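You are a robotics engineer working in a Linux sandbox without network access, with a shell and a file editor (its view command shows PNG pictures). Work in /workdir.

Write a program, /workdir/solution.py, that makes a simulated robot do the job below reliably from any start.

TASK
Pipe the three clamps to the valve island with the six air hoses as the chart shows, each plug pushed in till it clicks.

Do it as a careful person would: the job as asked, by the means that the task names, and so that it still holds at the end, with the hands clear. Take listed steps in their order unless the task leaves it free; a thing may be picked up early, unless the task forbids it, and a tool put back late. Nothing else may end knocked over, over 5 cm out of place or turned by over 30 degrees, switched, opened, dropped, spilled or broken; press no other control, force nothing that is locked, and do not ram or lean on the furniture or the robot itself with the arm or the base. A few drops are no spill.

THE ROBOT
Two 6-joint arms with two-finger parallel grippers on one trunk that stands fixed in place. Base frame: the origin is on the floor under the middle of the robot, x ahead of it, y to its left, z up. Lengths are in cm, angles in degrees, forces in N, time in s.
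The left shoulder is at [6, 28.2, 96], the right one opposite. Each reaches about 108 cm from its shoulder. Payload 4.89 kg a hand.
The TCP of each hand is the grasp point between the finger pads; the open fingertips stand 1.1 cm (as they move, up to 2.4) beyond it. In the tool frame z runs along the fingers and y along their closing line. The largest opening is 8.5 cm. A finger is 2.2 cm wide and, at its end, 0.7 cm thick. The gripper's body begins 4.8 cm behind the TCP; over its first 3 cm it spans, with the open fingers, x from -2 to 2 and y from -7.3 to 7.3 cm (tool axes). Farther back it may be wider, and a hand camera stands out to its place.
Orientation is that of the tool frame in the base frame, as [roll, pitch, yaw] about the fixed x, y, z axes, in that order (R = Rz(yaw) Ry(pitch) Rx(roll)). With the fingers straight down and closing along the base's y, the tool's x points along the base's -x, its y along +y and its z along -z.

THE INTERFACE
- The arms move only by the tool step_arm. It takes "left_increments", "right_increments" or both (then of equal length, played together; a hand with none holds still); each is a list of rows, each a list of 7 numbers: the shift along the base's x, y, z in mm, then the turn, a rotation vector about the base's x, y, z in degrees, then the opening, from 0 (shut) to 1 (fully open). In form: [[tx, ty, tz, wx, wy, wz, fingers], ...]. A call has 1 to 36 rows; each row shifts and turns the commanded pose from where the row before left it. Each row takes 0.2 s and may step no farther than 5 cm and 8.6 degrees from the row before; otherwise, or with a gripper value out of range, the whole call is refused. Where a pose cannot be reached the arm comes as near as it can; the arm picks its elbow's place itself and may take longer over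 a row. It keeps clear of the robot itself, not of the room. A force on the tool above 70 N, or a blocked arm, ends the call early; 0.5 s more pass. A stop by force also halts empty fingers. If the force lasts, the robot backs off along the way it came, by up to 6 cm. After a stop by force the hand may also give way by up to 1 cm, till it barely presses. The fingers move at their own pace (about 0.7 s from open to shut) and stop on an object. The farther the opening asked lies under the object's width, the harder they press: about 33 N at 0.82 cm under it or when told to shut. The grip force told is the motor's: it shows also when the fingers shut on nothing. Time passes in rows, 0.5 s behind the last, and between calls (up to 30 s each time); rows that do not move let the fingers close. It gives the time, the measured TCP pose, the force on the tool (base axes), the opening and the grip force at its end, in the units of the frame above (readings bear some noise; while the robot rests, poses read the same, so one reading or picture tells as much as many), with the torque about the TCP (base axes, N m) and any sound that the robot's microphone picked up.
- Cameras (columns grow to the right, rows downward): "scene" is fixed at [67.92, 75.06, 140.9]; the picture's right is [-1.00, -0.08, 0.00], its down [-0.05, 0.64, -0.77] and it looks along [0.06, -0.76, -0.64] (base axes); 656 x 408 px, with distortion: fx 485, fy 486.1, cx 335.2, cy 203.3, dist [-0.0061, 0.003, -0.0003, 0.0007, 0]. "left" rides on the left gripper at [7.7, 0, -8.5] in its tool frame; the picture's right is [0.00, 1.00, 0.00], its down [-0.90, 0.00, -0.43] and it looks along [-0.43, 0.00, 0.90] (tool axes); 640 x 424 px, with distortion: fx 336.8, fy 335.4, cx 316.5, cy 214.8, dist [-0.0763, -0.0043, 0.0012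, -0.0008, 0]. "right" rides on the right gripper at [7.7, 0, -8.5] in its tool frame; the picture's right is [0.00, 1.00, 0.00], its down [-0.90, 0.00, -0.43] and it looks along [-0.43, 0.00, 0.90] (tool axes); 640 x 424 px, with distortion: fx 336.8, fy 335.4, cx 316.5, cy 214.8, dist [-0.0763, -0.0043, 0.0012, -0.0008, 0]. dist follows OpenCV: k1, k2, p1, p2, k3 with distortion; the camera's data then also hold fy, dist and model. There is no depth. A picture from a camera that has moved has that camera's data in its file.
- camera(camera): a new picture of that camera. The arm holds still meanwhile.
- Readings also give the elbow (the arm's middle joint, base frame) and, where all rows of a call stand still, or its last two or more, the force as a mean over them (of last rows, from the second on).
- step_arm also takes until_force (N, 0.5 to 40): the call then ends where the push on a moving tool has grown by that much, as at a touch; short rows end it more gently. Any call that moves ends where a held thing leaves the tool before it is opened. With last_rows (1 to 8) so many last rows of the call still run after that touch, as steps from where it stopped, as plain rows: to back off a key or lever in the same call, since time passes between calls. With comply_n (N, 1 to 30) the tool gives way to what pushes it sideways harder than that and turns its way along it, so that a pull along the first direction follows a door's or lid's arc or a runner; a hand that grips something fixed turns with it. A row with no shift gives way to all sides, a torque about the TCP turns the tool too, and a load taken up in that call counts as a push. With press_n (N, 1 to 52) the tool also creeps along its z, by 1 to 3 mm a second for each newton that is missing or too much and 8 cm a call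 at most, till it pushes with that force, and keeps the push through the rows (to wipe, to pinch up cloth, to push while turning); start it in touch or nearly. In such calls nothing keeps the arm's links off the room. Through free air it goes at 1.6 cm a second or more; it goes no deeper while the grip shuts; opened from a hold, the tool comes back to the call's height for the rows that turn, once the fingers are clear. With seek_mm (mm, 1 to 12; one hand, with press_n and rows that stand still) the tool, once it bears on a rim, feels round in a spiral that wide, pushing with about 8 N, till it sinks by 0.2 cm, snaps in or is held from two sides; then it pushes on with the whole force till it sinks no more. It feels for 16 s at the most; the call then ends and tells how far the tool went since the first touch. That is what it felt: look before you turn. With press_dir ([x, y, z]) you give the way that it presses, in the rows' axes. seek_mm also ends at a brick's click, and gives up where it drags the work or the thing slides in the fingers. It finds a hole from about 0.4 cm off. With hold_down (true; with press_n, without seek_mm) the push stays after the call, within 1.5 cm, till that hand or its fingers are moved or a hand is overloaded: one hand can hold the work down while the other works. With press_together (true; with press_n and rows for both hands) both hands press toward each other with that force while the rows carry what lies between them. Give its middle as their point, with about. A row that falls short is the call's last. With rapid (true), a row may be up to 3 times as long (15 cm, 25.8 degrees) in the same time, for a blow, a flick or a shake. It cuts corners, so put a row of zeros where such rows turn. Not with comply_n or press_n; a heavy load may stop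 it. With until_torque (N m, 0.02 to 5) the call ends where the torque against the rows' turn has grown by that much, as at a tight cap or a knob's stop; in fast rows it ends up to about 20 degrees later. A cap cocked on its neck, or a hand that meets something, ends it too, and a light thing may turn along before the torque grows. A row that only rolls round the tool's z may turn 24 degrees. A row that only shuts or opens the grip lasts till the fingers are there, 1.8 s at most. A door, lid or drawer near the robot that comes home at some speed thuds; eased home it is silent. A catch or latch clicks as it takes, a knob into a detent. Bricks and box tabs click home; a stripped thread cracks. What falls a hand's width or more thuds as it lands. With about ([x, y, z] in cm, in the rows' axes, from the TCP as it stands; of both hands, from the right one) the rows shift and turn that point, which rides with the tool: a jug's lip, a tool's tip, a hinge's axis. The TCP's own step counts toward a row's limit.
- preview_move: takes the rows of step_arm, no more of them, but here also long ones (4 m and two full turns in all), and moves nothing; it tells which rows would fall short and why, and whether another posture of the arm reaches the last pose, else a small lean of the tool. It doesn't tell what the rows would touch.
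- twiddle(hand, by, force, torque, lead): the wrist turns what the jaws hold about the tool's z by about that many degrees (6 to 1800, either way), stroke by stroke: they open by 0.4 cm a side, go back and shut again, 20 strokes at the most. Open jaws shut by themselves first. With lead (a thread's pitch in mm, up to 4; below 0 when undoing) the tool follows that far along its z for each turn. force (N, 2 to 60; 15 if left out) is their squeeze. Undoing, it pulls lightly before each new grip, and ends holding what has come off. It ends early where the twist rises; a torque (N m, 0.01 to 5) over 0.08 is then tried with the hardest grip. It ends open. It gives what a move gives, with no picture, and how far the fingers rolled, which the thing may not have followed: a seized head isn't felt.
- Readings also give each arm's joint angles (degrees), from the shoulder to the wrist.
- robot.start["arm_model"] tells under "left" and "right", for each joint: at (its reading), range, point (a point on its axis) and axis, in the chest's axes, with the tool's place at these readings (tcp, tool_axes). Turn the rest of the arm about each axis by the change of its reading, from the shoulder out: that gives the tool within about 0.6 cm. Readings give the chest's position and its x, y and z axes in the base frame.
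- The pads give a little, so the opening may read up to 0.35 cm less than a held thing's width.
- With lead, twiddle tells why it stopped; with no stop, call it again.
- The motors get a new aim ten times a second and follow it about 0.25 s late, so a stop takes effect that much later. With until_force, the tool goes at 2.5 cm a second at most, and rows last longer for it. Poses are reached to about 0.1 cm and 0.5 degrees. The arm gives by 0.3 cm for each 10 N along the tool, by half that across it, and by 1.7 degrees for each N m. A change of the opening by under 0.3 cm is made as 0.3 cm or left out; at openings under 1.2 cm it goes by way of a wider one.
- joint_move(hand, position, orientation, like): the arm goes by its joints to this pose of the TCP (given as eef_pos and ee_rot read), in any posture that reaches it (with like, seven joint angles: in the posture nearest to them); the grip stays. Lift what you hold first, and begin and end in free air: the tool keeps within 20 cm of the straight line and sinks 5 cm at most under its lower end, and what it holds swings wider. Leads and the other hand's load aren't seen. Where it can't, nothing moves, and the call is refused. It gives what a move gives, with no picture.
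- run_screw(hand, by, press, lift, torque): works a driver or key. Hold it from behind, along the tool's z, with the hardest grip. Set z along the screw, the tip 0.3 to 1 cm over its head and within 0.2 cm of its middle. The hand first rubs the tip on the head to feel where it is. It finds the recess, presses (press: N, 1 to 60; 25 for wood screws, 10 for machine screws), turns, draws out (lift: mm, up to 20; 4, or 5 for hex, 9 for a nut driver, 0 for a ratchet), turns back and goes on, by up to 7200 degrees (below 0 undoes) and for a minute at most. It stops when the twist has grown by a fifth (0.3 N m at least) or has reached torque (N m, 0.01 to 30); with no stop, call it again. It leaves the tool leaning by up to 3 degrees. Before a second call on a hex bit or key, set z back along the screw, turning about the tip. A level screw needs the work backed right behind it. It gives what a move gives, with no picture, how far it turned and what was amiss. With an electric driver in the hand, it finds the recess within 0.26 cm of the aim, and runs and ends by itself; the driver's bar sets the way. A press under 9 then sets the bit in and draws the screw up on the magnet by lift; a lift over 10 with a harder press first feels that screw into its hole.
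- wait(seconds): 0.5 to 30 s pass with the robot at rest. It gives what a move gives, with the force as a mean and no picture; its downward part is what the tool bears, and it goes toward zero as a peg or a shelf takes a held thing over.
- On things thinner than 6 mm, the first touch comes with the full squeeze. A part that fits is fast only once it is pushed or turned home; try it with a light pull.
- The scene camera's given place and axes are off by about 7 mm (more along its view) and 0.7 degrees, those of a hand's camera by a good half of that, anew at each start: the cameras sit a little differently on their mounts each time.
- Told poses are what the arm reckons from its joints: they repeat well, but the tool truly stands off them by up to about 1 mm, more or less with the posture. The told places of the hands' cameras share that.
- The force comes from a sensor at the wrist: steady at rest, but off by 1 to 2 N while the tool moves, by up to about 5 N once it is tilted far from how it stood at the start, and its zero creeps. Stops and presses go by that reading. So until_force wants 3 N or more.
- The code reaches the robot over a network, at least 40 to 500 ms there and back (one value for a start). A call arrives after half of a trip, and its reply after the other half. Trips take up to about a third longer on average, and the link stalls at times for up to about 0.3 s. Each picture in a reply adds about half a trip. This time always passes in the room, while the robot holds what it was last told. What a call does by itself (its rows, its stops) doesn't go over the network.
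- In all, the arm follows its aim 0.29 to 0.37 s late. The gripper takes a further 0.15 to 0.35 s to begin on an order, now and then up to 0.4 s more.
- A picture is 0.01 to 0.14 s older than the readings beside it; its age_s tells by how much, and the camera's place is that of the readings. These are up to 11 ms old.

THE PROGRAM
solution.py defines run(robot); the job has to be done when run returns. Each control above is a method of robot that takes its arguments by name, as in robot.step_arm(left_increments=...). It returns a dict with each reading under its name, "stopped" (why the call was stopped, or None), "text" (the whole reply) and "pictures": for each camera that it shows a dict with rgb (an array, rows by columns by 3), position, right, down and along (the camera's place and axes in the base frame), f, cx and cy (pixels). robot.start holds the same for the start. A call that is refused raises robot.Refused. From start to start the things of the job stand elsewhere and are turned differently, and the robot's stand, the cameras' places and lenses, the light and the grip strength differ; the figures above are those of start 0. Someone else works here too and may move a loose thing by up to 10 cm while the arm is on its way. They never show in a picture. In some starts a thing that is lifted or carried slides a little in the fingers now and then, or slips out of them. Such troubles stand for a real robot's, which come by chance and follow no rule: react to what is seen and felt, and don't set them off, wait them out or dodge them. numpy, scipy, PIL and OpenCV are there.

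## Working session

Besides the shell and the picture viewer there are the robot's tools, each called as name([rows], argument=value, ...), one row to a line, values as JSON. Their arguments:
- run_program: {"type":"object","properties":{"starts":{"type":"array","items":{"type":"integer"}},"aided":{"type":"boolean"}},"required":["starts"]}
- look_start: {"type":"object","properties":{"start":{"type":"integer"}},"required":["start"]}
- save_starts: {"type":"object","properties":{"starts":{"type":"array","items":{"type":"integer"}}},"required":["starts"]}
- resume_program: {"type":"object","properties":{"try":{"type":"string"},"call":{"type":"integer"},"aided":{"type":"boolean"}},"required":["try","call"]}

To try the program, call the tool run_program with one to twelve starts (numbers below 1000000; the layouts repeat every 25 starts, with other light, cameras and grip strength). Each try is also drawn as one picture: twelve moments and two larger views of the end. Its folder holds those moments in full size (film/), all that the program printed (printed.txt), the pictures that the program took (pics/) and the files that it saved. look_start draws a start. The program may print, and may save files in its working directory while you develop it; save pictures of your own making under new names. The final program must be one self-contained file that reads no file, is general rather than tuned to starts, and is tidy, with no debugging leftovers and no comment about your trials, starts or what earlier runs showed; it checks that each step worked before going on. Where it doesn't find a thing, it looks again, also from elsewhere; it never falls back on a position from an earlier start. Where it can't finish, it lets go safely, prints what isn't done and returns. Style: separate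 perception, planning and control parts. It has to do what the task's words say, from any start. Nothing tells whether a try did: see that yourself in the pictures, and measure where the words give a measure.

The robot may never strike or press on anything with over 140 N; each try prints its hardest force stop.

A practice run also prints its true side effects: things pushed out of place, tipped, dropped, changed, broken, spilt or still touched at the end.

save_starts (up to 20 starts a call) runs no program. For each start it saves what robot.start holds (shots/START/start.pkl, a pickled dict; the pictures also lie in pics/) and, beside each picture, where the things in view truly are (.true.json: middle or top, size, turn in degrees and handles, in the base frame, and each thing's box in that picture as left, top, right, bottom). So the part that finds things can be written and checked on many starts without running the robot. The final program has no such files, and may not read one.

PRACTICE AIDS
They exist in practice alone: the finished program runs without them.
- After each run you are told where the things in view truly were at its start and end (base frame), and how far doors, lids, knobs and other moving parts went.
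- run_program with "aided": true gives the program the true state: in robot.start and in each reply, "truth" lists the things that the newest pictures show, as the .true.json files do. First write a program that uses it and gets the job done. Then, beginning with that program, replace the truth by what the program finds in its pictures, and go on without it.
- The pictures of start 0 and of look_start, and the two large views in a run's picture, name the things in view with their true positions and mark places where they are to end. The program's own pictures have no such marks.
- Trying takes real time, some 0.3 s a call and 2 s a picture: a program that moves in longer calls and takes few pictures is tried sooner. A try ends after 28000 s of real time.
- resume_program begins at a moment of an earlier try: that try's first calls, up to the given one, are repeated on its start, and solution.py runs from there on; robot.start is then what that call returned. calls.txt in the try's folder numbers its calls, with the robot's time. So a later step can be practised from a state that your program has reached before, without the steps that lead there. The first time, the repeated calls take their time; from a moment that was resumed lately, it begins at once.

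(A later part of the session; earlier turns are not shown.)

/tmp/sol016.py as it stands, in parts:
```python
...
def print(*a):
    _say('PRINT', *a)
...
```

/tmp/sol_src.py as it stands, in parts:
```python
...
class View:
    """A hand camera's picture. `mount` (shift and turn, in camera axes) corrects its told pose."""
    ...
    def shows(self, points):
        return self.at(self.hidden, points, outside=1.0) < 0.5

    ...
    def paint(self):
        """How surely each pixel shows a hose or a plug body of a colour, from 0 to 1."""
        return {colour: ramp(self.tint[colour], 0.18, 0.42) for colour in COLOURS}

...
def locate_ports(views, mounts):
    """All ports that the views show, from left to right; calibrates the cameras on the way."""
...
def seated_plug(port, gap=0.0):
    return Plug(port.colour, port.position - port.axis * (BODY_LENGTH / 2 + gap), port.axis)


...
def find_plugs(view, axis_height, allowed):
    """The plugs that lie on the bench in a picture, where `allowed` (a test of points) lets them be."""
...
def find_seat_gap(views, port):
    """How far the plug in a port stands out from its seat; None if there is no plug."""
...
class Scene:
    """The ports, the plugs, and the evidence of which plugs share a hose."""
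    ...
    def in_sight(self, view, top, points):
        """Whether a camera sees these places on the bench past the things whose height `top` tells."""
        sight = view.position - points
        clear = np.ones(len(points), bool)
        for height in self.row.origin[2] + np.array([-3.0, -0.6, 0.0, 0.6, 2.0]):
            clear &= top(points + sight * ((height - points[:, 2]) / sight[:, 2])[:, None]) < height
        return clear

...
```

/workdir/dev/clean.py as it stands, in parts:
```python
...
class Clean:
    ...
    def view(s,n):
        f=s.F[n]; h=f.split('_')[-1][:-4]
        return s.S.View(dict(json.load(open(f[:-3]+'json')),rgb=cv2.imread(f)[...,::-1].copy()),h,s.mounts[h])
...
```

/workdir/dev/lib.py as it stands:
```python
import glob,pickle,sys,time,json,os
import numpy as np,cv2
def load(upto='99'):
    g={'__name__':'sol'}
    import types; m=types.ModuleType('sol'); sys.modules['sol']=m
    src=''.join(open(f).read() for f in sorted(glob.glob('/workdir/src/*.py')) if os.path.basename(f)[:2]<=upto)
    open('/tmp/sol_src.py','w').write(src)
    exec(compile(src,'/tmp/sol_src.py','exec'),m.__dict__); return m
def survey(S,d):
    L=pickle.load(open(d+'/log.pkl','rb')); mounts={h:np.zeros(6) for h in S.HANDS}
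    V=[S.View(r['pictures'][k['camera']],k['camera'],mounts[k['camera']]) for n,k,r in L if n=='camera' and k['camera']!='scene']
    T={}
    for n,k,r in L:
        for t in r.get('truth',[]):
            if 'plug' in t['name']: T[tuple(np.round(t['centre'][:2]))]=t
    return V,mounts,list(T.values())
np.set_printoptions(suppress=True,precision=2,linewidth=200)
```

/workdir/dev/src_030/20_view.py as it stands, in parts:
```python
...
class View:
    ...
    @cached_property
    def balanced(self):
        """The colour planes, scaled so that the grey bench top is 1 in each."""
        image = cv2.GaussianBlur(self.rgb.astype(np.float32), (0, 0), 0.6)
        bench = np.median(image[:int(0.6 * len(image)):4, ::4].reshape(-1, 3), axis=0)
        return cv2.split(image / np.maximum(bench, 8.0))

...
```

View /workdir/v/a.png

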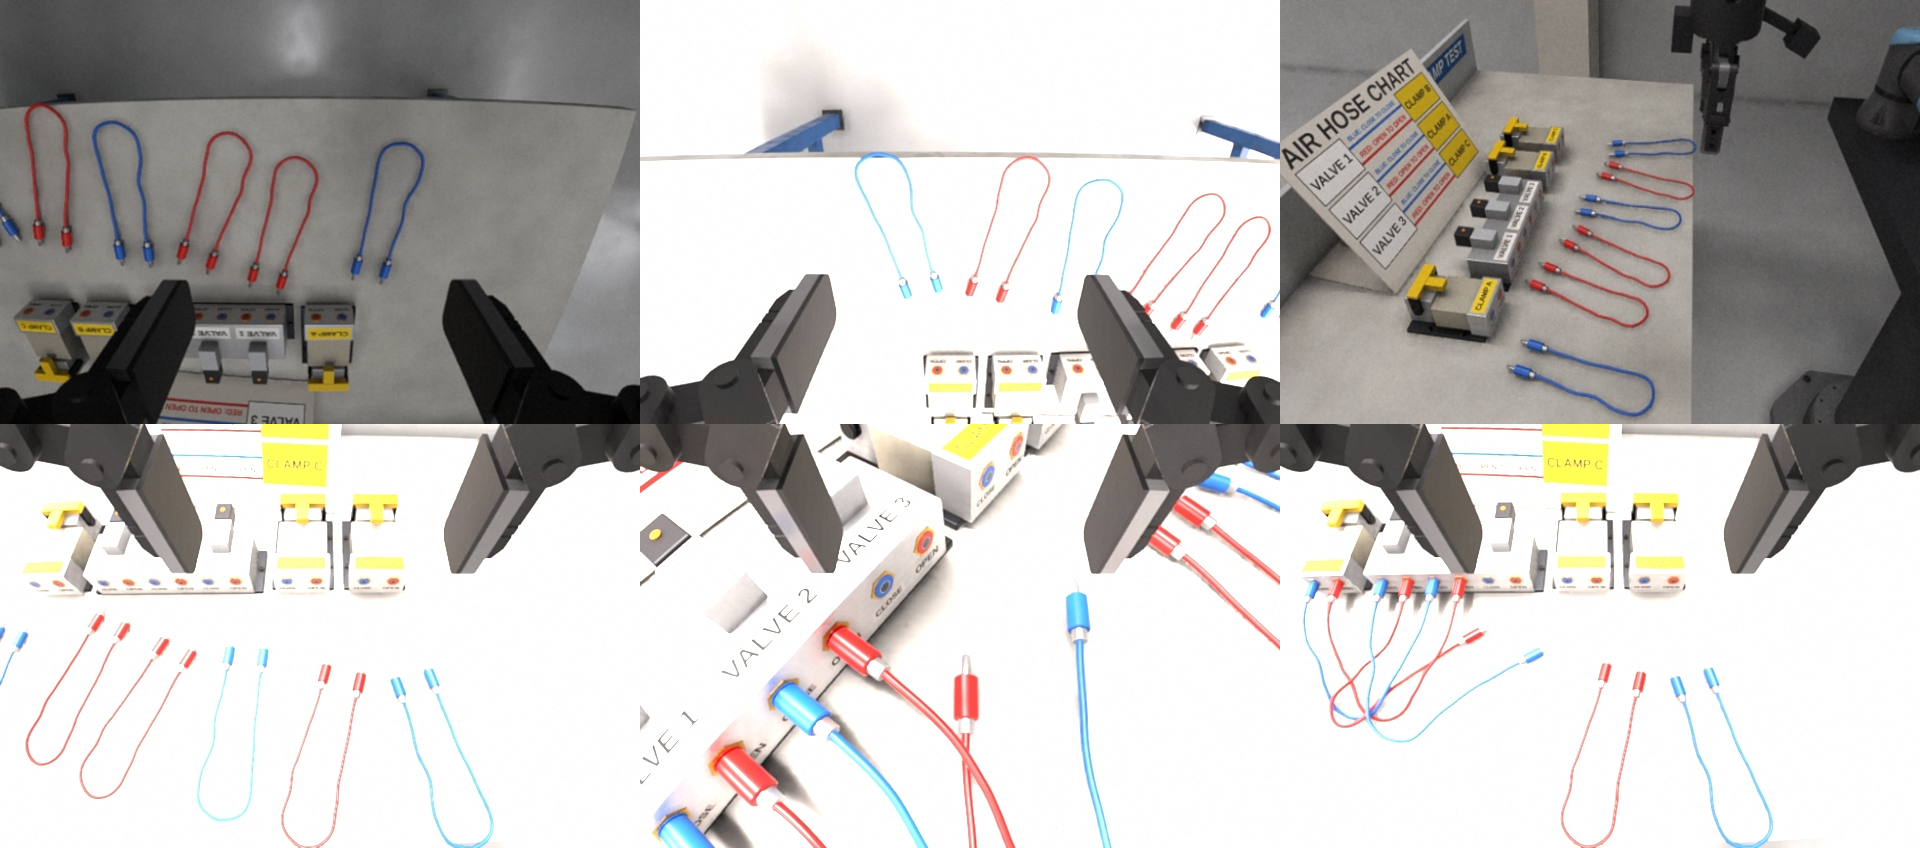

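```bash
cd /workdir/dev && cat > t23.py <<'E'
from clean import *
S=load(); R=Clean(S,'031_start150')
P=S.locate_ports([R.view(n) for n in list(R.F)[:10]],R.mounts); sc=S.Scene(P); sc.bench=74.0
ns=[n for n,f in R.F.items() if 'right' in f]; ims=[]
for n in (41,ns[-1],ns[-2],ns[-13]):
    v=R.view(n); print(n,[(p.colour[0],np.round(p.centre[:2],1).tolist(),round(p.heading),round(float(p.score),2)) for p in S.find_plugs(v,74.75,lambda p:sc.in_sight(v,sc.block_top,p))])
for n in (ns[-1],41):
    v=R.view(n); m=np.dstack([v.paint['blue'],v.hidden*0.5,v.paint['red']])*255
    ims.append(np.hstack([cv2.resize(x[::-1,::-1][130:360,150:450],None,fx=2.4,fy=2.4,interpolation=0) for x in (v.rgb[...,::-1],m.astype(np.uint8))]))
cv2.imwrite('/workdir/v/a.png',np.vstack(ims))
E
python3 t23.py
```

```text
41 []
497 [('b', [78.3, -6.7], -60, 0.82), ('b', [74.0, -26.2], 14, 0.69), ('r', [74.7, -21.1], -14, 0.65)]
495 []
461 [('b', [78.4, -7.0], -61, 0.53)]
```

View /workdir/v/a.png

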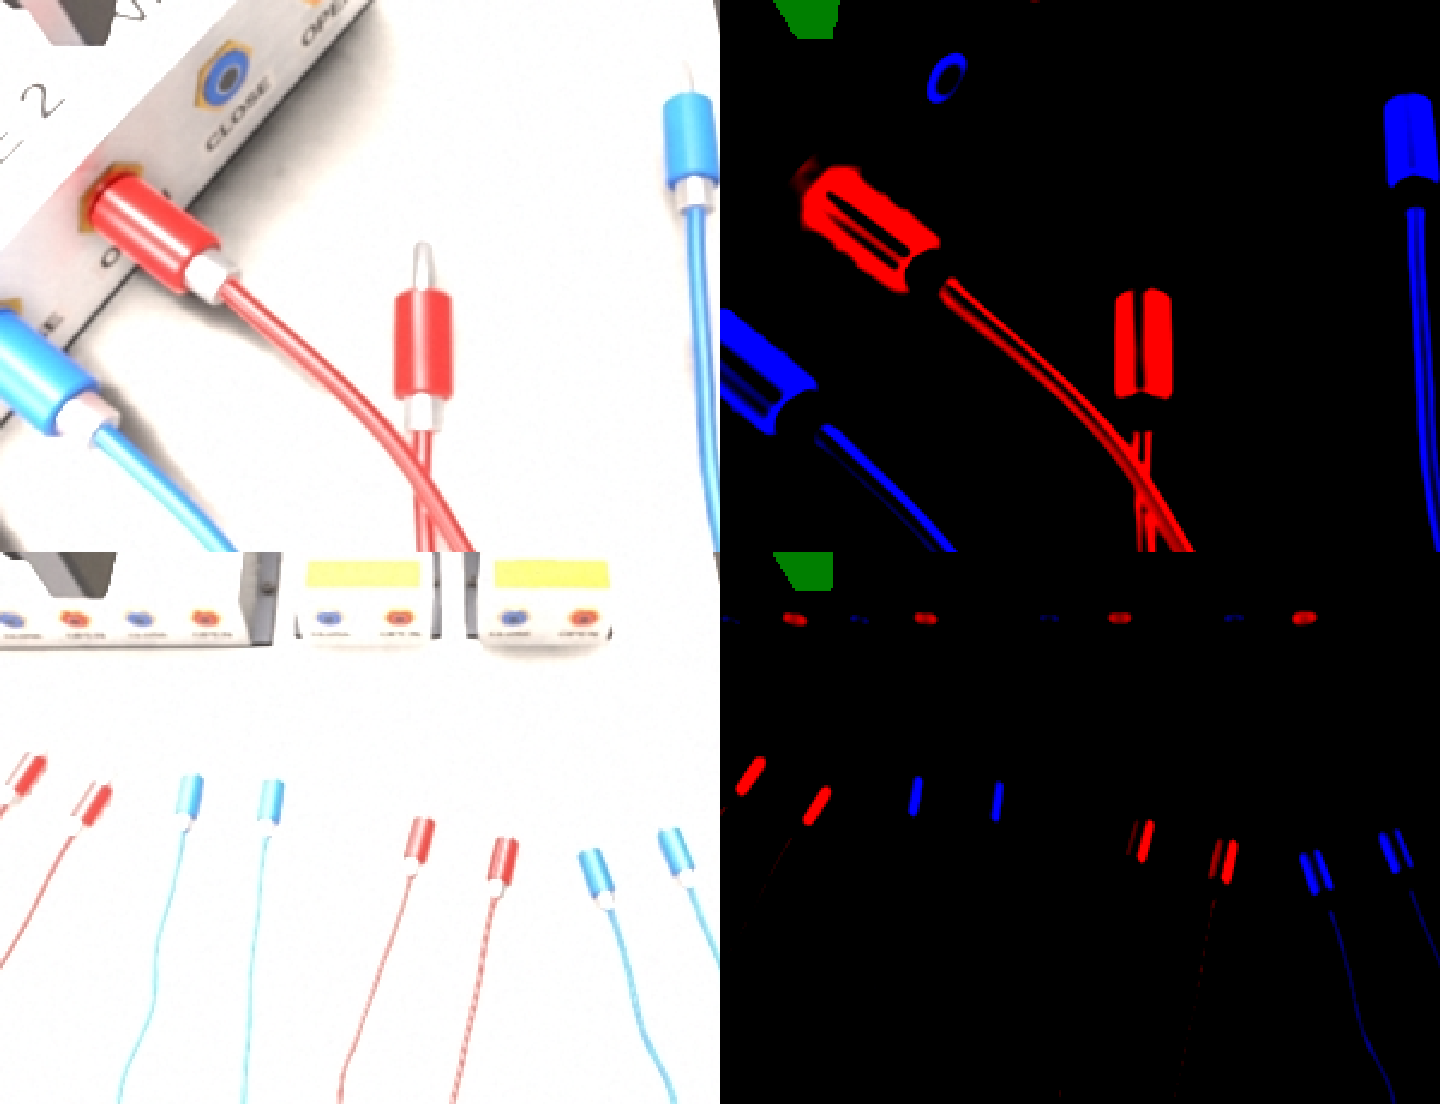

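save_starts(starts=[1000,1001,1002,1003,1004,1005,1006,1007,1008,1009,1010,1011,1012,1013,1014,1015,1016,1017,1018,1019])

```text
shots/1000: start.pkl, pics/000_scene.true.json, pics/000_right.true.json, pics/000_left.true.json
shots/1001: start.pkl, pics/000_scene.true.json, pics/000_right.true.json, pics/000_left.true.json
shots/1002: start.pkl, pics/000_scene.true.json, pics/000_right.true.json, pics/000_left.true.json
shots/1003: start.pkl, pics/000_scene.true.json, pics/000_right.true.json, pics/000_left.true.json
shots/1004: start.pkl, pics/000_scene.true.json, pics/000_right.true.json, pics/000_left.true.json
shots/1005: start.pkl, pics/000_scene.true.json, pics/000_right.true.json, pics/000_left.true.json
shots/1006: start.pkl, pics/000_scene.true.json, pics/000_right.true.json, pics/000_left.true.json
shots/1007: start.pkl, pics/000_scene.true.json, pics/000_right.true.json, pics/000_left.true.json
shots/1008: start.pkl, pics/000_scene.true.json, pics/000_right.true.json, pics/000_left.true.json
shots/1009: start.pkl, pics/000_scene.true.json, pics/000_right.true.json, pics/000_left.true.json
shots/1010: start.pkl, pics/000_scene.true.json, pics/000_right.true.json, pics/000_left.true.json
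shots/1011: start.pkl, pics/000_scene.true.json, pics/000_right.true.json, pics/000_left.true.json
shots/1012: start.pkl, pics/000_scene.true.json, pics/000_right.true.json, pics/000_left.true.json
shots/1013: start.pkl, pics/000_scene.true.json, pics/000_right.true.json, pics/000_left.true.json
shots/1014: start.pkl, pics/000_scene.true.json, pics/000_right.true.json, pics/000_left.true.json
shots/1015: start.pkl, pics/000_scene.true.json, pics/000_right.true.json, pics/000_left.true.json
shots/1016: start.pkl, pics/000_scene.true.json, pics/000_right.true.json, pics/000_left.true.json
shots/1017: start.pkl, pics/000_scene.true.json, pics/000_right.true.json, pics/000_left.true.json
shots/1018: start.pkl, pics/000_scene.true.json, pics/000_right.true.json, pics/000_left.true.json
shots/1019: start.pkl, pics/000_scene.true.json, pics/000_right.true.json, pics/000_left.true.json
```

save_starts(starts=[1020,1021,1022,1023,1024,1025,1026,1027,1028,1029,1030,1031,1032,1033,1034,1035,1036,1037,1038,1039])

```text
shots/1020: start.pkl, pics/000_scene.true.json, pics/000_right.true.json, pics/000_left.true.json
shots/1021: start.pkl, pics/000_scene.true.json, pics/000_right.true.json, pics/000_left.true.json
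shots/1022: start.pkl, pics/000_scene.true.json, pics/000_right.true.json, pics/000_left.true.json
shots/1023: start.pkl, pics/000_scene.true.json, pics/000_right.true.json, pics/000_left.true.json
shots/1024: start.pkl, pics/000_scene.true.json, pics/000_right.true.json, pics/000_left.true.json
shots/1025: start.pkl, pics/000_scene.true.json, pics/000_right.true.json, pics/000_left.true.json
shots/1026: start.pkl, pics/000_scene.true.json, pics/000_right.true.json, pics/000_left.true.json
shots/1027: start.pkl, pics/000_scene.true.json, pics/000_right.true.json, pics/000_left.true.json
shots/1028: start.pkl, pics/000_scene.true.json, pics/000_right.true.json, pics/000_left.true.json
shots/1029: start.pkl, pics/000_scene.true.json, pics/000_right.true.json, pics/000_left.true.json
shots/1030: start.pkl, pics/000_scene.true.json, pics/000_right.true.json, pics/000_left.true.json
shots/1031: start.pkl, pics/000_scene.true.json, pics/000_right.true.json, pics/000_left.true.json
shots/1032: start.pkl, pics/000_scene.true.json, pics/000_right.true.json, pics/000_left.true.json
shots/1033: start.pkl, pics/000_scene.true.json, pics/000_right.true.json, pics/000_left.true.json
shots/1034: start.pkl, pics/000_scene.true.json, pics/000_right.true.json, pics/000_left.true.json
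shots/1035: start.pkl, pics/000_scene.true.json, pics/000_right.true.json, pics/000_left.true.json
shots/1036: start.pkl, pics/000_scene.true.json, pics/000_right.true.json, pics/000_left.true.json
shots/1037: start.pkl, pics/000_scene.true.json, pics/000_right.true.json, pics/000_left.true.json
shots/1038: start.pkl, pics/000_scene.true.json, pics/000_right.true.json, pics/000_left.true.json
shots/1039: start.pkl, pics/000_scene.true.json, pics/000_right.true.json, pics/000_left.true.json
```

save_starts(starts=[1040,1041,1042,1043,1044,1045,1046,1047,1048,1049,1050,1051,1052,1053,1054,1055,1056,1057,1058,1059])

```text
shots/1040: start.pkl, pics/000_scene.true.json, pics/000_right.true.json, pics/000_left.true.json
shots/1041: start.pkl, pics/000_scene.true.json, pics/000_right.true.json, pics/000_left.true.json
shots/1042: start.pkl, pics/000_scene.true.json, pics/000_right.true.json, pics/000_left.true.json
shots/1043: start.pkl, pics/000_scene.true.json, pics/000_right.true.json, pics/000_left.true.json
shots/1044: start.pkl, pics/000_scene.true.json, pics/000_right.true.json, pics/000_left.true.json
shots/1045: start.pkl, pics/000_scene.true.json, pics/000_right.true.json, pics/000_left.true.json
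shots/1046: start.pkl, pics/000_scene.true.json, pics/000_right.true.json, pics/000_left.true.json
shots/1047: start.pkl, pics/000_scene.true.json, pics/000_right.true.json, pics/000_left.true.json
shots/1048: start.pkl, pics/000_scene.true.json, pics/000_right.true.json, pics/000_left.true.json
shots/1049: start.pkl, pics/000_scene.true.json, pics/000_right.true.json, pics/000_left.true.json
shots/1050: start.pkl, pics/000_scene.true.json, pics/000_right.true.json, pics/000_left.true.json
shots/1051: start.pkl, pics/000_scene.true.json, pics/000_right.true.json, pics/000_left.true.json
shots/1052: start.pkl, pics/000_scene.true.json, pics/000_right.true.json, pics/000_left.true.json
shots/1053: start.pkl, pics/000_scene.true.json, pics/000_right.true.json, pics/000_left.true.json
shots/1054: start.pkl, pics/000_scene.true.json, pics/000_right.true.json, pics/000_left.true.json
shots/1055: start.pkl, pics/000_scene.true.json, pics/000_right.true.json, pics/000_left.true.json
shots/1056: start.pkl, pics/000_scene.true.json, pics/000_right.true.json, pics/000_left.true.json
shots/1057: start.pkl, pics/000_scene.true.json, pics/000_right.true.json, pics/000_left.true.json
shots/1058: start.pkl, pics/000_scene.true.json, pics/000_right.true.json, pics/000_left.true.json
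shots/1059: start.pkl, pics/000_scene.true.json, pics/000_right.true.json, pics/000_left.true.json
```

save_starts(starts=[1060,1061,1062,1063,1064,1065,1066,1067,1068,1069,1070,1071,1072,1073,1074,1075,1076,1077,1078,1079])

```text
shots/1060: start.pkl, pics/000_scene.true.json, pics/000_right.true.json, pics/000_left.true.json
shots/1061: start.pkl, pics/000_scene.true.json, pics/000_right.true.json, pics/000_left.true.json
shots/1062: start.pkl, pics/000_scene.true.json, pics/000_right.true.json, pics/000_left.true.json
shots/1063: start.pkl, pics/000_scene.true.json, pics/000_right.true.json, pics/000_left.true.json
shots/1064: start.pkl, pics/000_scene.true.json, pics/000_right.true.json, pics/000_left.true.json
shots/1065: start.pkl, pics/000_scene.true.json, pics/000_right.true.json, pics/000_left.true.json
shots/1066: start.pkl, pics/000_scene.true.json, pics/000_right.true.json, pics/000_left.true.json
shots/1067: start.pkl, pics/000_scene.true.json, pics/000_right.true.json, pics/000_left.true.json
shots/1068: start.pkl, pics/000_scene.true.json, pics/000_right.true.json, pics/000_left.true.json
shots/1069: start.pkl, pics/000_scene.true.json, pics/000_right.true.json, pics/000_left.true.json
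shots/1070: start.pkl, pics/000_scene.true.json, pics/000_right.true.json, pics/000_left.true.json
shots/1071: start.pkl, pics/000_scene.true.json, pics/000_right.true.json, pics/000_left.true.json
shots/1072: start.pkl, pics/000_scene.true.json, pics/000_right.true.json, pics/000_left.true.json
shots/1073: start.pkl, pics/000_scene.true.json, pics/000_right.true.json, pics/000_left.true.json
shots/1074: start.pkl, pics/000_scene.true.json, pics/000_right.true.json, pics/000_left.true.json
shots/1075: start.pkl, pics/000_scene.true.json, pics/000_right.true.json, pics/000_left.true.json
shots/1076: start.pkl, pics/000_scene.true.json, pics/000_right.true.json, pics/000_left.true.json
shots/1077: start.pkl, pics/000_scene.true.json, pics/000_right.true.json, pics/000_left.true.json
shots/1078: start.pkl, pics/000_scene.true.json, pics/000_right.true.json, pics/000_left.true.json
shots/1079: start.pkl, pics/000_scene.true.json, pics/000_right.true.json, pics/000_left.true.json
```

save_starts(starts=[1080,1081,1082,1083,1084,1085,1086,1087,1088,1089,1090,1091,1092,1093,1094,1095,1096,1097,1098,1099])

```text
shots/1080: start.pkl, pics/000_scene.true.json, pics/000_right.true.json, pics/000_left.true.json
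shots/1081: start.pkl, pics/000_scene.true.json, pics/000_right.true.json, pics/000_left.true.json
shots/1082: start.pkl, pics/000_scene.true.json, pics/000_right.true.json, pics/000_left.true.json
shots/1083: start.pkl, pics/000_scene.true.json, pics/000_right.true.json, pics/000_left.true.json
shots/1084: start.pkl, pics/000_scene.true.json, pics/000_right.true.json, pics/000_left.true.json
shots/1085: start.pkl, pics/000_scene.true.json, pics/000_right.true.json, pics/000_left.true.json
shots/1086: start.pkl, pics/000_scene.true.json, pics/000_right.true.json, pics/000_left.true.json
shots/1087: start.pkl, pics/000_scene.true.json, pics/000_right.true.json, pics/000_left.true.json
shots/1088: start.pkl, pics/000_scene.true.json, pics/000_right.true.json, pics/000_left.true.json
shots/1089: start.pkl, pics/000_scene.true.json, pics/000_right.true.json, pics/000_left.true.json
shots/1090: start.pkl, pics/000_scene.true.json, pics/000_right.true.json, pics/000_left.true.json
shots/1091: start.pkl, pics/000_scene.true.json, pics/000_right.true.json, pics/000_left.true.json
shots/1092: start.pkl, pics/000_scene.true.json, pics/000_right.true.json, pics/000_left.true.json
shots/1093: start.pkl, pics/000_scene.true.json, pics/000_right.true.json, pics/000_left.true.json
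shots/1094: start.pkl, pics/000_scene.true.json, pics/000_right.true.json, pics/000_left.true.json
shots/1095: start.pkl, pics/000_scene.true.json, pics/000_right.true.json, pics/000_left.true.json
shots/1096: start.pkl, pics/000_scene.true.json, pics/000_right.true.json, pics/000_left.true.json
shots/1097: start.pkl, pics/000_scene.true.json, pics/000_right.true.json, pics/000_left.true.json
shots/1098: start.pkl, pics/000_scene.true.json, pics/000_right.true.json, pics/000_left.true.json
shots/1099: start.pkl, pics/000_scene.true.json, pics/000_right.true.json, pics/000_left.true.json
```

```bash
cd /workdir/dev && cat > t24.py <<'E'
import glob,cv2,numpy as np
r=[]
for d in sorted(glob.glob('/workdir/shots/*')):
    for h in ('left','right','scene'):
        im=cv2.imread(d+'/pics/000_%s.png'%h)
        if im is not None: r.append((int(np.percentile(im[:254],75)),d.split('/')[-1],h[0]))
for c in 'lrs':
    q=sorted(x for x in r if x[2]==c); print(len(q),q[:4],q[-6:])
E
python3 t24.py
```

```text
128 [(102, '3', 'l'), (103, '1006', 'l'), (108, '1050', 'l'), (114, '6', 'l')] [(174, '1024', 'l'), (175, '1062', 'l'), (177, '2', 'l'), (193, '1087', 'l'), (194, '1089', 'l'), (200, '1016', 'l')]
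128 [(102, '1050', 'r'), (108, '1004', 'r'), (108, '1013', 'r'), (111, '1029', 'r')] [(183, '1062', 'r'), (184, '1073', 'r'), (184, '1075', 'r'), (189, '1011', 'r'), (190, '4', 'r'), (192, '1016', 'r')]
128 [(92, '1050', 's'), (97, '1019', 's'), (99, '1095', 's'), (104, '1057', 's')] [(177, '1022', 's'), (179, '1097', 's'), (191, '1089', 's'), (192, '1055', 's'), (210, '1079', 's'), (252, '25', 's')]
```

```bash
cd /workdir/dev && cat > t25.py <<'E'
from clean import *
from functools import cached_property
S=load(); R=Clean(S,'031_start150')
P=S.locate_ports([R.view(n) for n in list(R.F)[:10]],R.mounts); sc=S.Scene(P); sc.bench=74.0
ns=[n for n,f in R.F.items() if 'right' in f]
v=R.view(41); print('bench',np.percentile(v.rgb[:254].reshape(-1,3),[5,25,50,75],axis=0).tolist(),'finger',np.percentile(v.rgb[300:].reshape(-1,3),[2,10],axis=0).tolist())
v=R.view(40); print('bench',np.percentile(v.rgb[:254].reshape(-1,3),[5,25,50,75],axis=0).tolist(),'finger',np.percentile(v.rgb[300:].reshape(-1,3),[2,10],axis=0).tolist())
def patch(f):
    def balanced(self):
        image = cv2.GaussianBlur(self.rgb.astype(np.float32), (0, 0), 0.6)
        bench = np.median(image[:int(0.6 * len(image)):4, ::4].reshape(-1, 3), axis=0)
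        image = image / np.maximum(bench, 8.0)
        return cv2.split(f(image).astype(np.float32) if bench.min()>240 else image)
    c=cached_property(balanced); c.__set_name__(S.View,'balanced'); S.View.balanced=c
rows=[]
for name,f in (('p2',lambda x:x**2),('p3',lambda x:x**3),('p4',lambda x:x**4),('knee',lambda x:0.45*x+0.55*x**10)):
    patch(f); print(name); row=[]
    for n in (41,495,497,461):
        v=R.view(n); print('  ',n,' '.join('%s(%.2f,%.2f,%.0f|%.2f)'%(p.colour[0],*p.centre[:2],p.heading,p.score) for p in S.find_plugs(v,74.75,lambda p:sc.in_sight(v,sc.block_top,p))))
        if n in (41,495,497): row.append((np.dstack([v.paint['blue'],v.hidden*0.5,v.paint['red']])*255).astype(np.uint8)[::-1,::-1][90:380])
    rows.append(np.hstack(row))
cv2.imwrite('/workdir/v/a.png',np.vstack(rows))
E
python3 t25.py
```

```text
bench [[249.0, 251.0, 250.0], [254.0, 254.0, 254.0], [255.0, 255.0, 255.0], [255.0, 255.0, 255.0]] finger [[50.0, 47.0, 46.0], [71.0, 69.0, 67.0]]
bench [[80.0, 67.0, 72.0], [113.0, 109.0, 107.0], [122.0, 119.0, 116.0], [131.0, 129.0, 125.0]] finger [[5.0, 5.0, 5.0], [11.0, 11.0, 11.0]]
p2
   41 b(73.83,-26.46,14|0.69) r(83.44,17.40,-19|0.54)
   495 b(75.05,-31.08,14|0.77) b(73.87,-26.45,14|0.76) r(74.51,-21.33,-14|0.70) b(89.39,31.11,-3|0.51) r(81.23,2.00,-56|0.50) b(69.56,14.57,-78|0.49)
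   497 b(78.33,-6.71,-60|0.99) r(74.66,-21.12,-14|0.96) r(81.28,2.22,-56|0.94) b(73.94,-26.24,16|0.79) r(75.83,-16.51,-15|0.67)
   461 b(78.27,-7.12,-59|0.69) r(75.78,-16.81,-15|0.61) r(74.35,-21.97,-16|0.48)
p3
   41 b(73.83,-26.45,14|0.83) b(75.02,-31.07,14|0.83) r(74.47,-21.32,-14|0.77) b(80.71,29.88,-9|0.63) r(83.43,17.40,-19|0.63) r(82.01,12.81,-18|0.62) r(75.67,-16.70,-14|0.59) r(79.57,6.34,-25|0.54) r(77.70,1.98,-25|0.45) b(78.00,-8.22,-5|0.45)
   495 b(73.86,-26.45,14|0.87) b(75.05,-31.08,14|0.86) r(74.52,-21.33,-14|0.81) r(75.72,-16.71,-14|0.70) b(89.34,31.02,2|0.67) r(81.19,2.07,-56|0.62) b(69.59,14.51,-78|0.59) b(69.83,19.91,-123|0.45) b(68.44,14.30,-97|0.45)
   497 b(78.34,-6.71,-60|0.99) r(74.65,-21.11,-14|0.99) r(81.27,2.23,-56|0.97) b(73.96,-26.25,16|0.81) r(75.83,-16.49,-14|0.74)
   461 b(78.25,-7.13,-56|0.73) r(75.78,-16.82,-16|0.68) r(74.55,-21.40,-15|0.56)
p4
   41 b(73.83,-26.45,14|0.90) b(75.02,-31.07,14|0.88) r(74.47,-21.32,-14|0.82) b(80.60,29.57,-11|0.72) r(82.01,12.81,-19|0.70) r(75.66,-16.70,-14|0.70) b(78.30,-3.47,-4|0.70) r(83.42,17.40,-19|0.68) b(78.00,-8.21,-4|0.68) r(79.56,6.35,-26|0.56) r(77.77,2.01,-31|0.55)
   495 b(73.86,-26.45,14|0.91) b(75.06,-31.08,14|0.90) r(74.52,-21.33,-14|0.84) b(78.26,-6.86,-57|0.75) b(89.33,31.05,4|0.73) r(75.73,-16.71,-14|0.73) r(81.19,2.09,-56|0.69) b(69.58,14.53,-78|0.60) r(70.82,15.49,-134|0.48) b(68.53,14.16,-104|0.48) b(69.79,19.84,-123|0.48)
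   497 r(74.63,-21.10,-15|1.00) r(81.28,2.22,-56|1.00) b(78.34,-6.71,-60|1.00) b(73.95,-26.26,16|0.81) r(75.84,-16.49,-14|0.75)
   461 b(78.25,-7.11,-56|0.75) r(75.78,-16.86,-17|0.71) r(74.54,-21.42,-16|0.59)
knee
   41 b(73.84,-26.45,14|0.90) b(75.03,-31.07,14|0.90) r(74.49,-21.33,-14|0.81) b(78.30,-3.44,-3|0.72) b(78.00,-8.19,-4|0.70) r(83.47,17.47,-22|0.68) r(82.00,12.82,-17|0.65) r(75.69,-16.71,-14|0.63) b(80.70,29.77,-11|0.60) r(77.85,2.08,-37|0.55) r(79.55,6.36,-26|0.55)
   495 b(73.88,-26.44,14|0.91) b(75.07,-31.06,14|0.90) r(74.53,-21.34,-15|0.85) b(78.29,-6.87,-59|0.80) b(89.33,31.16,3|0.72) r(81.21,2.04,-56|0.72) r(75.73,-16.72,-14|0.71) b(70.62,13.95,-62|0.56) b(68.85,14.06,-165|0.51) r(68.69,15.98,97|0.49) b(69.73,19.75,-122|0.47)
   497 r(81.28,2.22,-56|1.00) b(78.36,-6.73,-60|0.99) r(74.60,-21.14,-14|0.99) b(73.94,-26.32,18|0.76) r(75.80,-16.53,-15|0.66)
   461 b(78.28,-7.03,-58|0.70) r(75.81,-16.85,-19|0.62) r(74.38,-21.98,-17|0.51)
```

View /workdir/v/a.png

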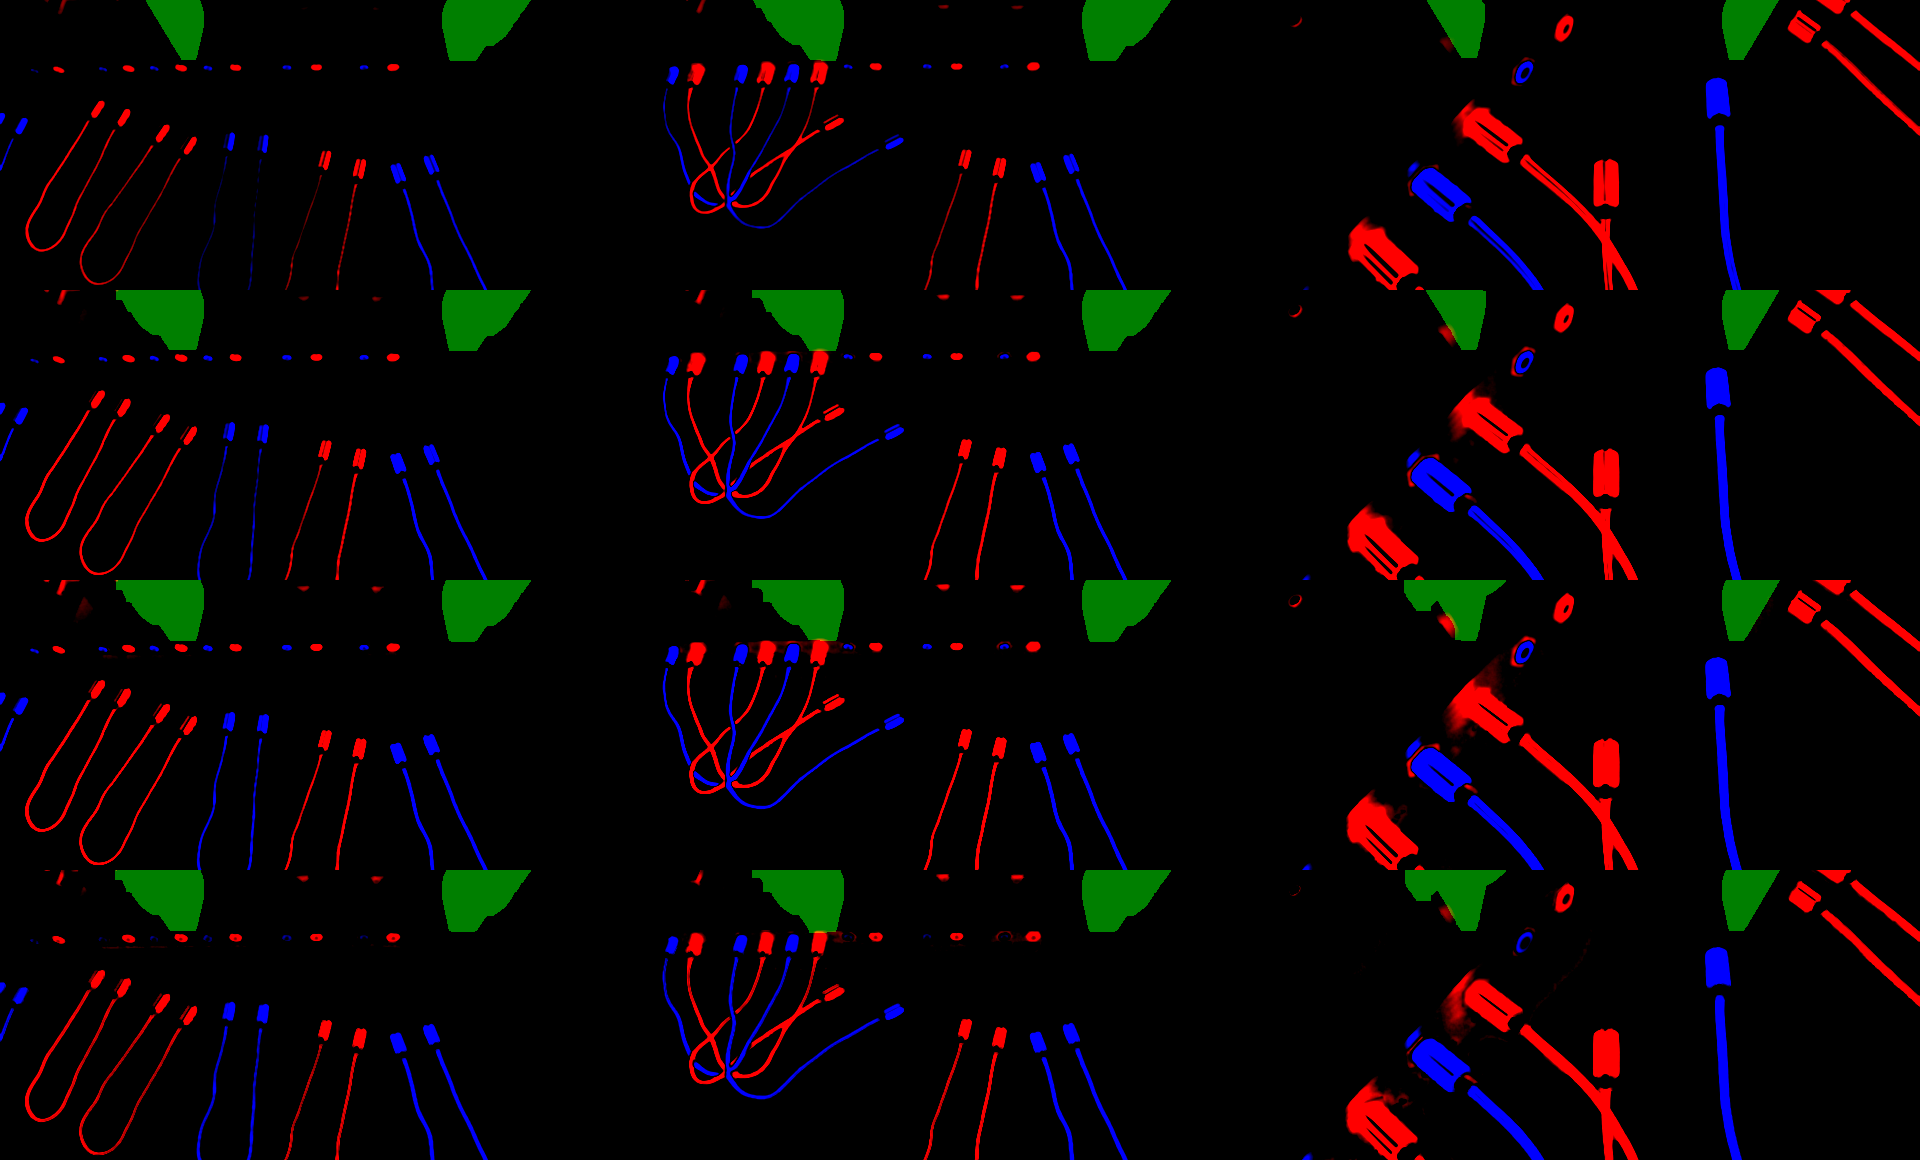

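```bash
cd /workdir/dev && cat > t26.py <<'E'
from clean import *
S=load()
for name in sys.argv[1:]:
    R=Clean(S,name); ns=list(R.F); k=next(i for i in range(len(ns)) if R.view(ns[i]).hand==R.view(ns[i+1]).hand or ns[i+1]-ns[i]==2 and ns[i+2]-ns[i+1]==2)
    k=k+1 if k%2 else k
    P=S.locate_ports([R.view(n) for n in ns[:k]],R.mounts)
    for n,m in zip(ns,ns[1:]):
        V=[R.view(n),R.view(m)]
        if m==n+1 and n>40 and abs(V[0].told_position[2]-102.5)<1:
            out=[]
            for p in P:
                sh=[v for v in V if v.shows([p.position,S.seated_plug(p).tail]).all()]; g=S.find_seat_gap(sh,p) if sh else None
                out.append('  -  ' if g is None else '%5.2f'%g)
            print(name,n,' '.join(out))
E
python3 t26.py '031_start15[1-9]' 031_start153 031_start161 031_start162; tail -22 ../runs/031_start153/calls.txt | tr '\n' ';'
```

```text
031_start15[1-9] 219 -0.17 -0.18 -0.14 -0.14 -0.11 -0.14 -0.10 -0.14 -0.12 -0.11 -0.08 -0.11
031_start153 295 -0.10 -0.05 -0.11 -0.09 -0.10 -0.09 -0.09 -0.12 -0.09 -0.08 -0.05 -0.07
031_start161 250 -0.17 -0.19 -0.17 -0.15 -0.14 -0.15 -0.13 -0.15 -0.13 -0.10 -0.13 -0.14
031_start162 233 -0.10 -0.13 -0.13 -0.11 -0.10 -0.11 -0.09 -0.11 -0.12 -0.09 -0.07 -0.08
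276 743.5 s step_arm;277 748.7 s step_arm;278 751.5 s step_arm;279 751.9 s camera;280 752.4 s camera;281 755.9 s step_arm;282 756.3 s camera;283 759.3 s step_arm;284 762.2 s step_arm;285 763.9 s step_arm;286 773.0 s step_arm;287 773.4 s camera;288 775.4 s step_arm;289 780.1 s step_arm;290 784.1 s step_arm;291 785.9 s step_arm;292 788.0 s step_arm;293 793.2 s step_arm;294 796.1 s step_arm;295 796.5 s camera;296 797.1 s camera;297 800.8 s step_arm;
```

```bash
cd /workdir/dev && cat > t27.py <<'E'
from clean import *
import pickle
from multiprocessing import Pool
S=load()
def one(name):
    R=Clean(S,name); ns=list(R.F); k=next(i for i in range(len(ns)) if ns[i+1]-ns[i]==2 and ns[i+2]-ns[i+1]==2)
    k=k-1 if k%2 else k
    P=S.locate_ports([R.view(n) for n in ns[:k]],R.mounts); V=[R.view(n) for n in ns[-2:]]; out=[]
    for p in P:
        sh=[v for v in V if v.shows([p.position,S.seated_plug(p).tail]).all()]; g=S.find_seat_gap(sh,p) if sh else None
        out.append(np.nan if g is None else g)
    return name,np.array(out)
names=[d.split('/')[-1] for a in ('027_*','028_*','030_*','031_*') for d in sorted(glob.glob('/workdir/runs/'+a))]
with Pool(2) as P: G=dict(P.map(one,[n for n in names if n not in ('028_start132','031_start150')]))
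pickle.dump(G,open('gaps.pkl','wb'))
A=np.array([g for g in G.values() if len(g)==12]); print(A.shape,np.isnan(A).sum()); print(np.nanmean(A,0),np.nanstd(A,0))
from scipy.stats import theilslopes
res=[]
for n,g in G.items():
    x=np.arange(12); ok=~np.isnan(g); s,i=theilslopes(g[ok],x[ok],method='joint')[:2]; r=g-(i+s*x); res.append((round(float(np.nanmax(r)),3),round(float(np.nanmax(g-np.nanmedian(g))),3),n[-3:],int(np.nanargmax(r))))
print(sorted(res)[::-1][:16])
E
python3 t27.py
```

```text
(42, 12) 0
[-0.1  -0.13 -0.11 -0.11 -0.09 -0.11 -0.09 -0.11 -0.09 -0.1  -0.08 -0.09] [0.03 0.04 0.03 0.02 0.02 0.03 0.02 0.02 0.03 0.02 0.03 0.03]Traceback (most recent call last):
  File "/workdir/dev/t27.py", line 20, in <module>
    x=np.arange(12); ok=~np.isnan(g); s,i=theilslopes(g[ok],x[ok],method='joint')[:2]; r=g-(i+s*x); res.append((round(float(np.nanmax(r)),3),round(float(np.nanmax(g-np.nanmedian(g))),3),n[-3:],int(np.nanargmax(r))))
                                                            ~^^^^
IndexError: boolean index did not match indexed array along axis 0; size of axis is 12 but size of corresponding boolean axis is 11
```

```bash
cd /workdir/dev && cat > t28.py <<'E'
import pickle,numpy as np
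from scipy.stats import theilslopes
G=pickle.load(open('gaps.pkl','rb')); res=[]
print([(n,len(g)) for n,g in G.items() if len(g)!=12])
for n,g in G.items():
    if len(g)!=12: continue
    x=np.arange(12); s,i=theilslopes(g,x,method='joint')[:2]; r=g-(i+s*x)
    c=np.array([np.median(g[k%2::2]) for k in range(12)])
    q=np.zeros(12)
    for k in (0,1):
        s,i=theilslopes(g[k::2],x[k::2],method='joint')[:2]; q[k::2]=g[k::2]-(i+s*x[k::2])
    res.append((round(float(r.max()),3),round(float(q.max()),3),round(float((g-c).max()),3),round(float((g-np.median(g)).max()),3),n[-3:],int(r.argmax())))
for r in sorted(res)[::-1][:14]: print(r)
E
python3 t28.py; grep -h -c "pop" ../runs/030_*/log.txt | tr '\n' ' '; grep -h -B1 -A1 "snap" ../runs/030_start146/log.txt | grep "^  #" | cut -c1-120 | head -12
```

```text
[('027_start124', 11), ('028_start133', 11), ('030_start173', 11), ('031_start158', 11)]
(0.12, 0.113, 0.142, 0.134, '141', 11)
(0.071, 0.05, 0.06, 0.063, '134', 0)
(0.055, 0.045, 0.029, 0.04, '142', 10)
(0.053, 0.042, 0.042, 0.045, '153', 1)
(0.045, 0.017, 0.06, 0.037, '136', 0)
(0.04, 0.037, 0.028, 0.043, '169', 0)
(0.04, 0.016, 0.021, 0.042, '163', 4)
(0.038, 0.021, 0.051, 0.062, '138', 10)
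(0.037, 0.019, 0.071, 0.076, '128', 10)
(0.036, 0.027, 0.034, 0.038, '147', 8)
(0.034, 0.051, 0.037, 0.026, '165', 11)
(0.034, 0.043, 0.023, 0.029, '140', 9)
(0.033, 0.015, 0.042, 0.049, '149', 10)
(0.031, 0.041, 0.039, 0.032, '148', 5)
0 0 0 0 0 0 0 0 0 0 0 0   #32 t51(8) r n17 {'until_force': 12.0} [ 85.6  -13.98  79.98] [-180.    14.6  179.9] F[-3.5, 1.3, 1.4] o1.47/36   
  #33 t55(9) r n17 {'until_force': 30.0} [ 86.46 -13.96  79.92] [-179.9   13.5  179.9] F[-22.7, -0.1, 2.3] o1.47/36 snap
  #34 t57(2) r n3  [ 86.44 -13.97  79.89] [-180.    14.1  179.9] F[-7.2, 1.1, -0.5] o1.47/36   
  #48 t94(9) r n16 {'until_force': 12.0} [ 85.57 -36.58  79.96] [179.6  14.8 179.8] F[-4.6, 1.2, 0.8] o1.47/35   
  #49 t98(8) r n16 {'until_force': 30.0} [ 86.3  -36.6   79.88] [179.7  13.9 179.8] F[-20.1, 0.1, 2.7] o1.47/36 snap  
  #50 t99(2) r n3  [ 86.29 -36.61  79.86] [179.6  14.3 179.8] F[-10.3, 1.7, 1.1] o1.47/36   
  #64 t133(9) l n18 {'until_force': 12.0} [85.76  2.08 80.08] [-180.    14.5 -179.9] F[-4.5, 1.0, -1.3] o1.47/36   
  #65 t136(7) l n15 {'until_force': 30.0} [86.53  2.08 80.05] [ 179.8   13.6 -179.9] F[-19.0, 4.2, -0.3] o1.47/35 snap  
  #66 t137(3) l n2  [86.52  2.08 80.03] [ 179.9   14.2 -179.9] F[-7.4, 3.0, -1.5] o1.47/36   
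  #80 t178(11) r n18 {'until_force': 12.0} [ 85.67 -25.56  79.98] [-179.9   15.3  179.7] F[-5.8, -1.1, 1.9] o1.47/36   
  #81 t182(8) r n15 {'until_force': 30.0} [ 86.45 -25.56  79.83] [-179.9   14.2  179.7] F[-16.3, -0.9, 1.6] o1.47/36 sna
  #82 t183(2) r n2  [ 86.44 -25.57  79.83] [180.   14.4 179.7] F[-9.8, 0.3, 0.4] o1.47/37   
```

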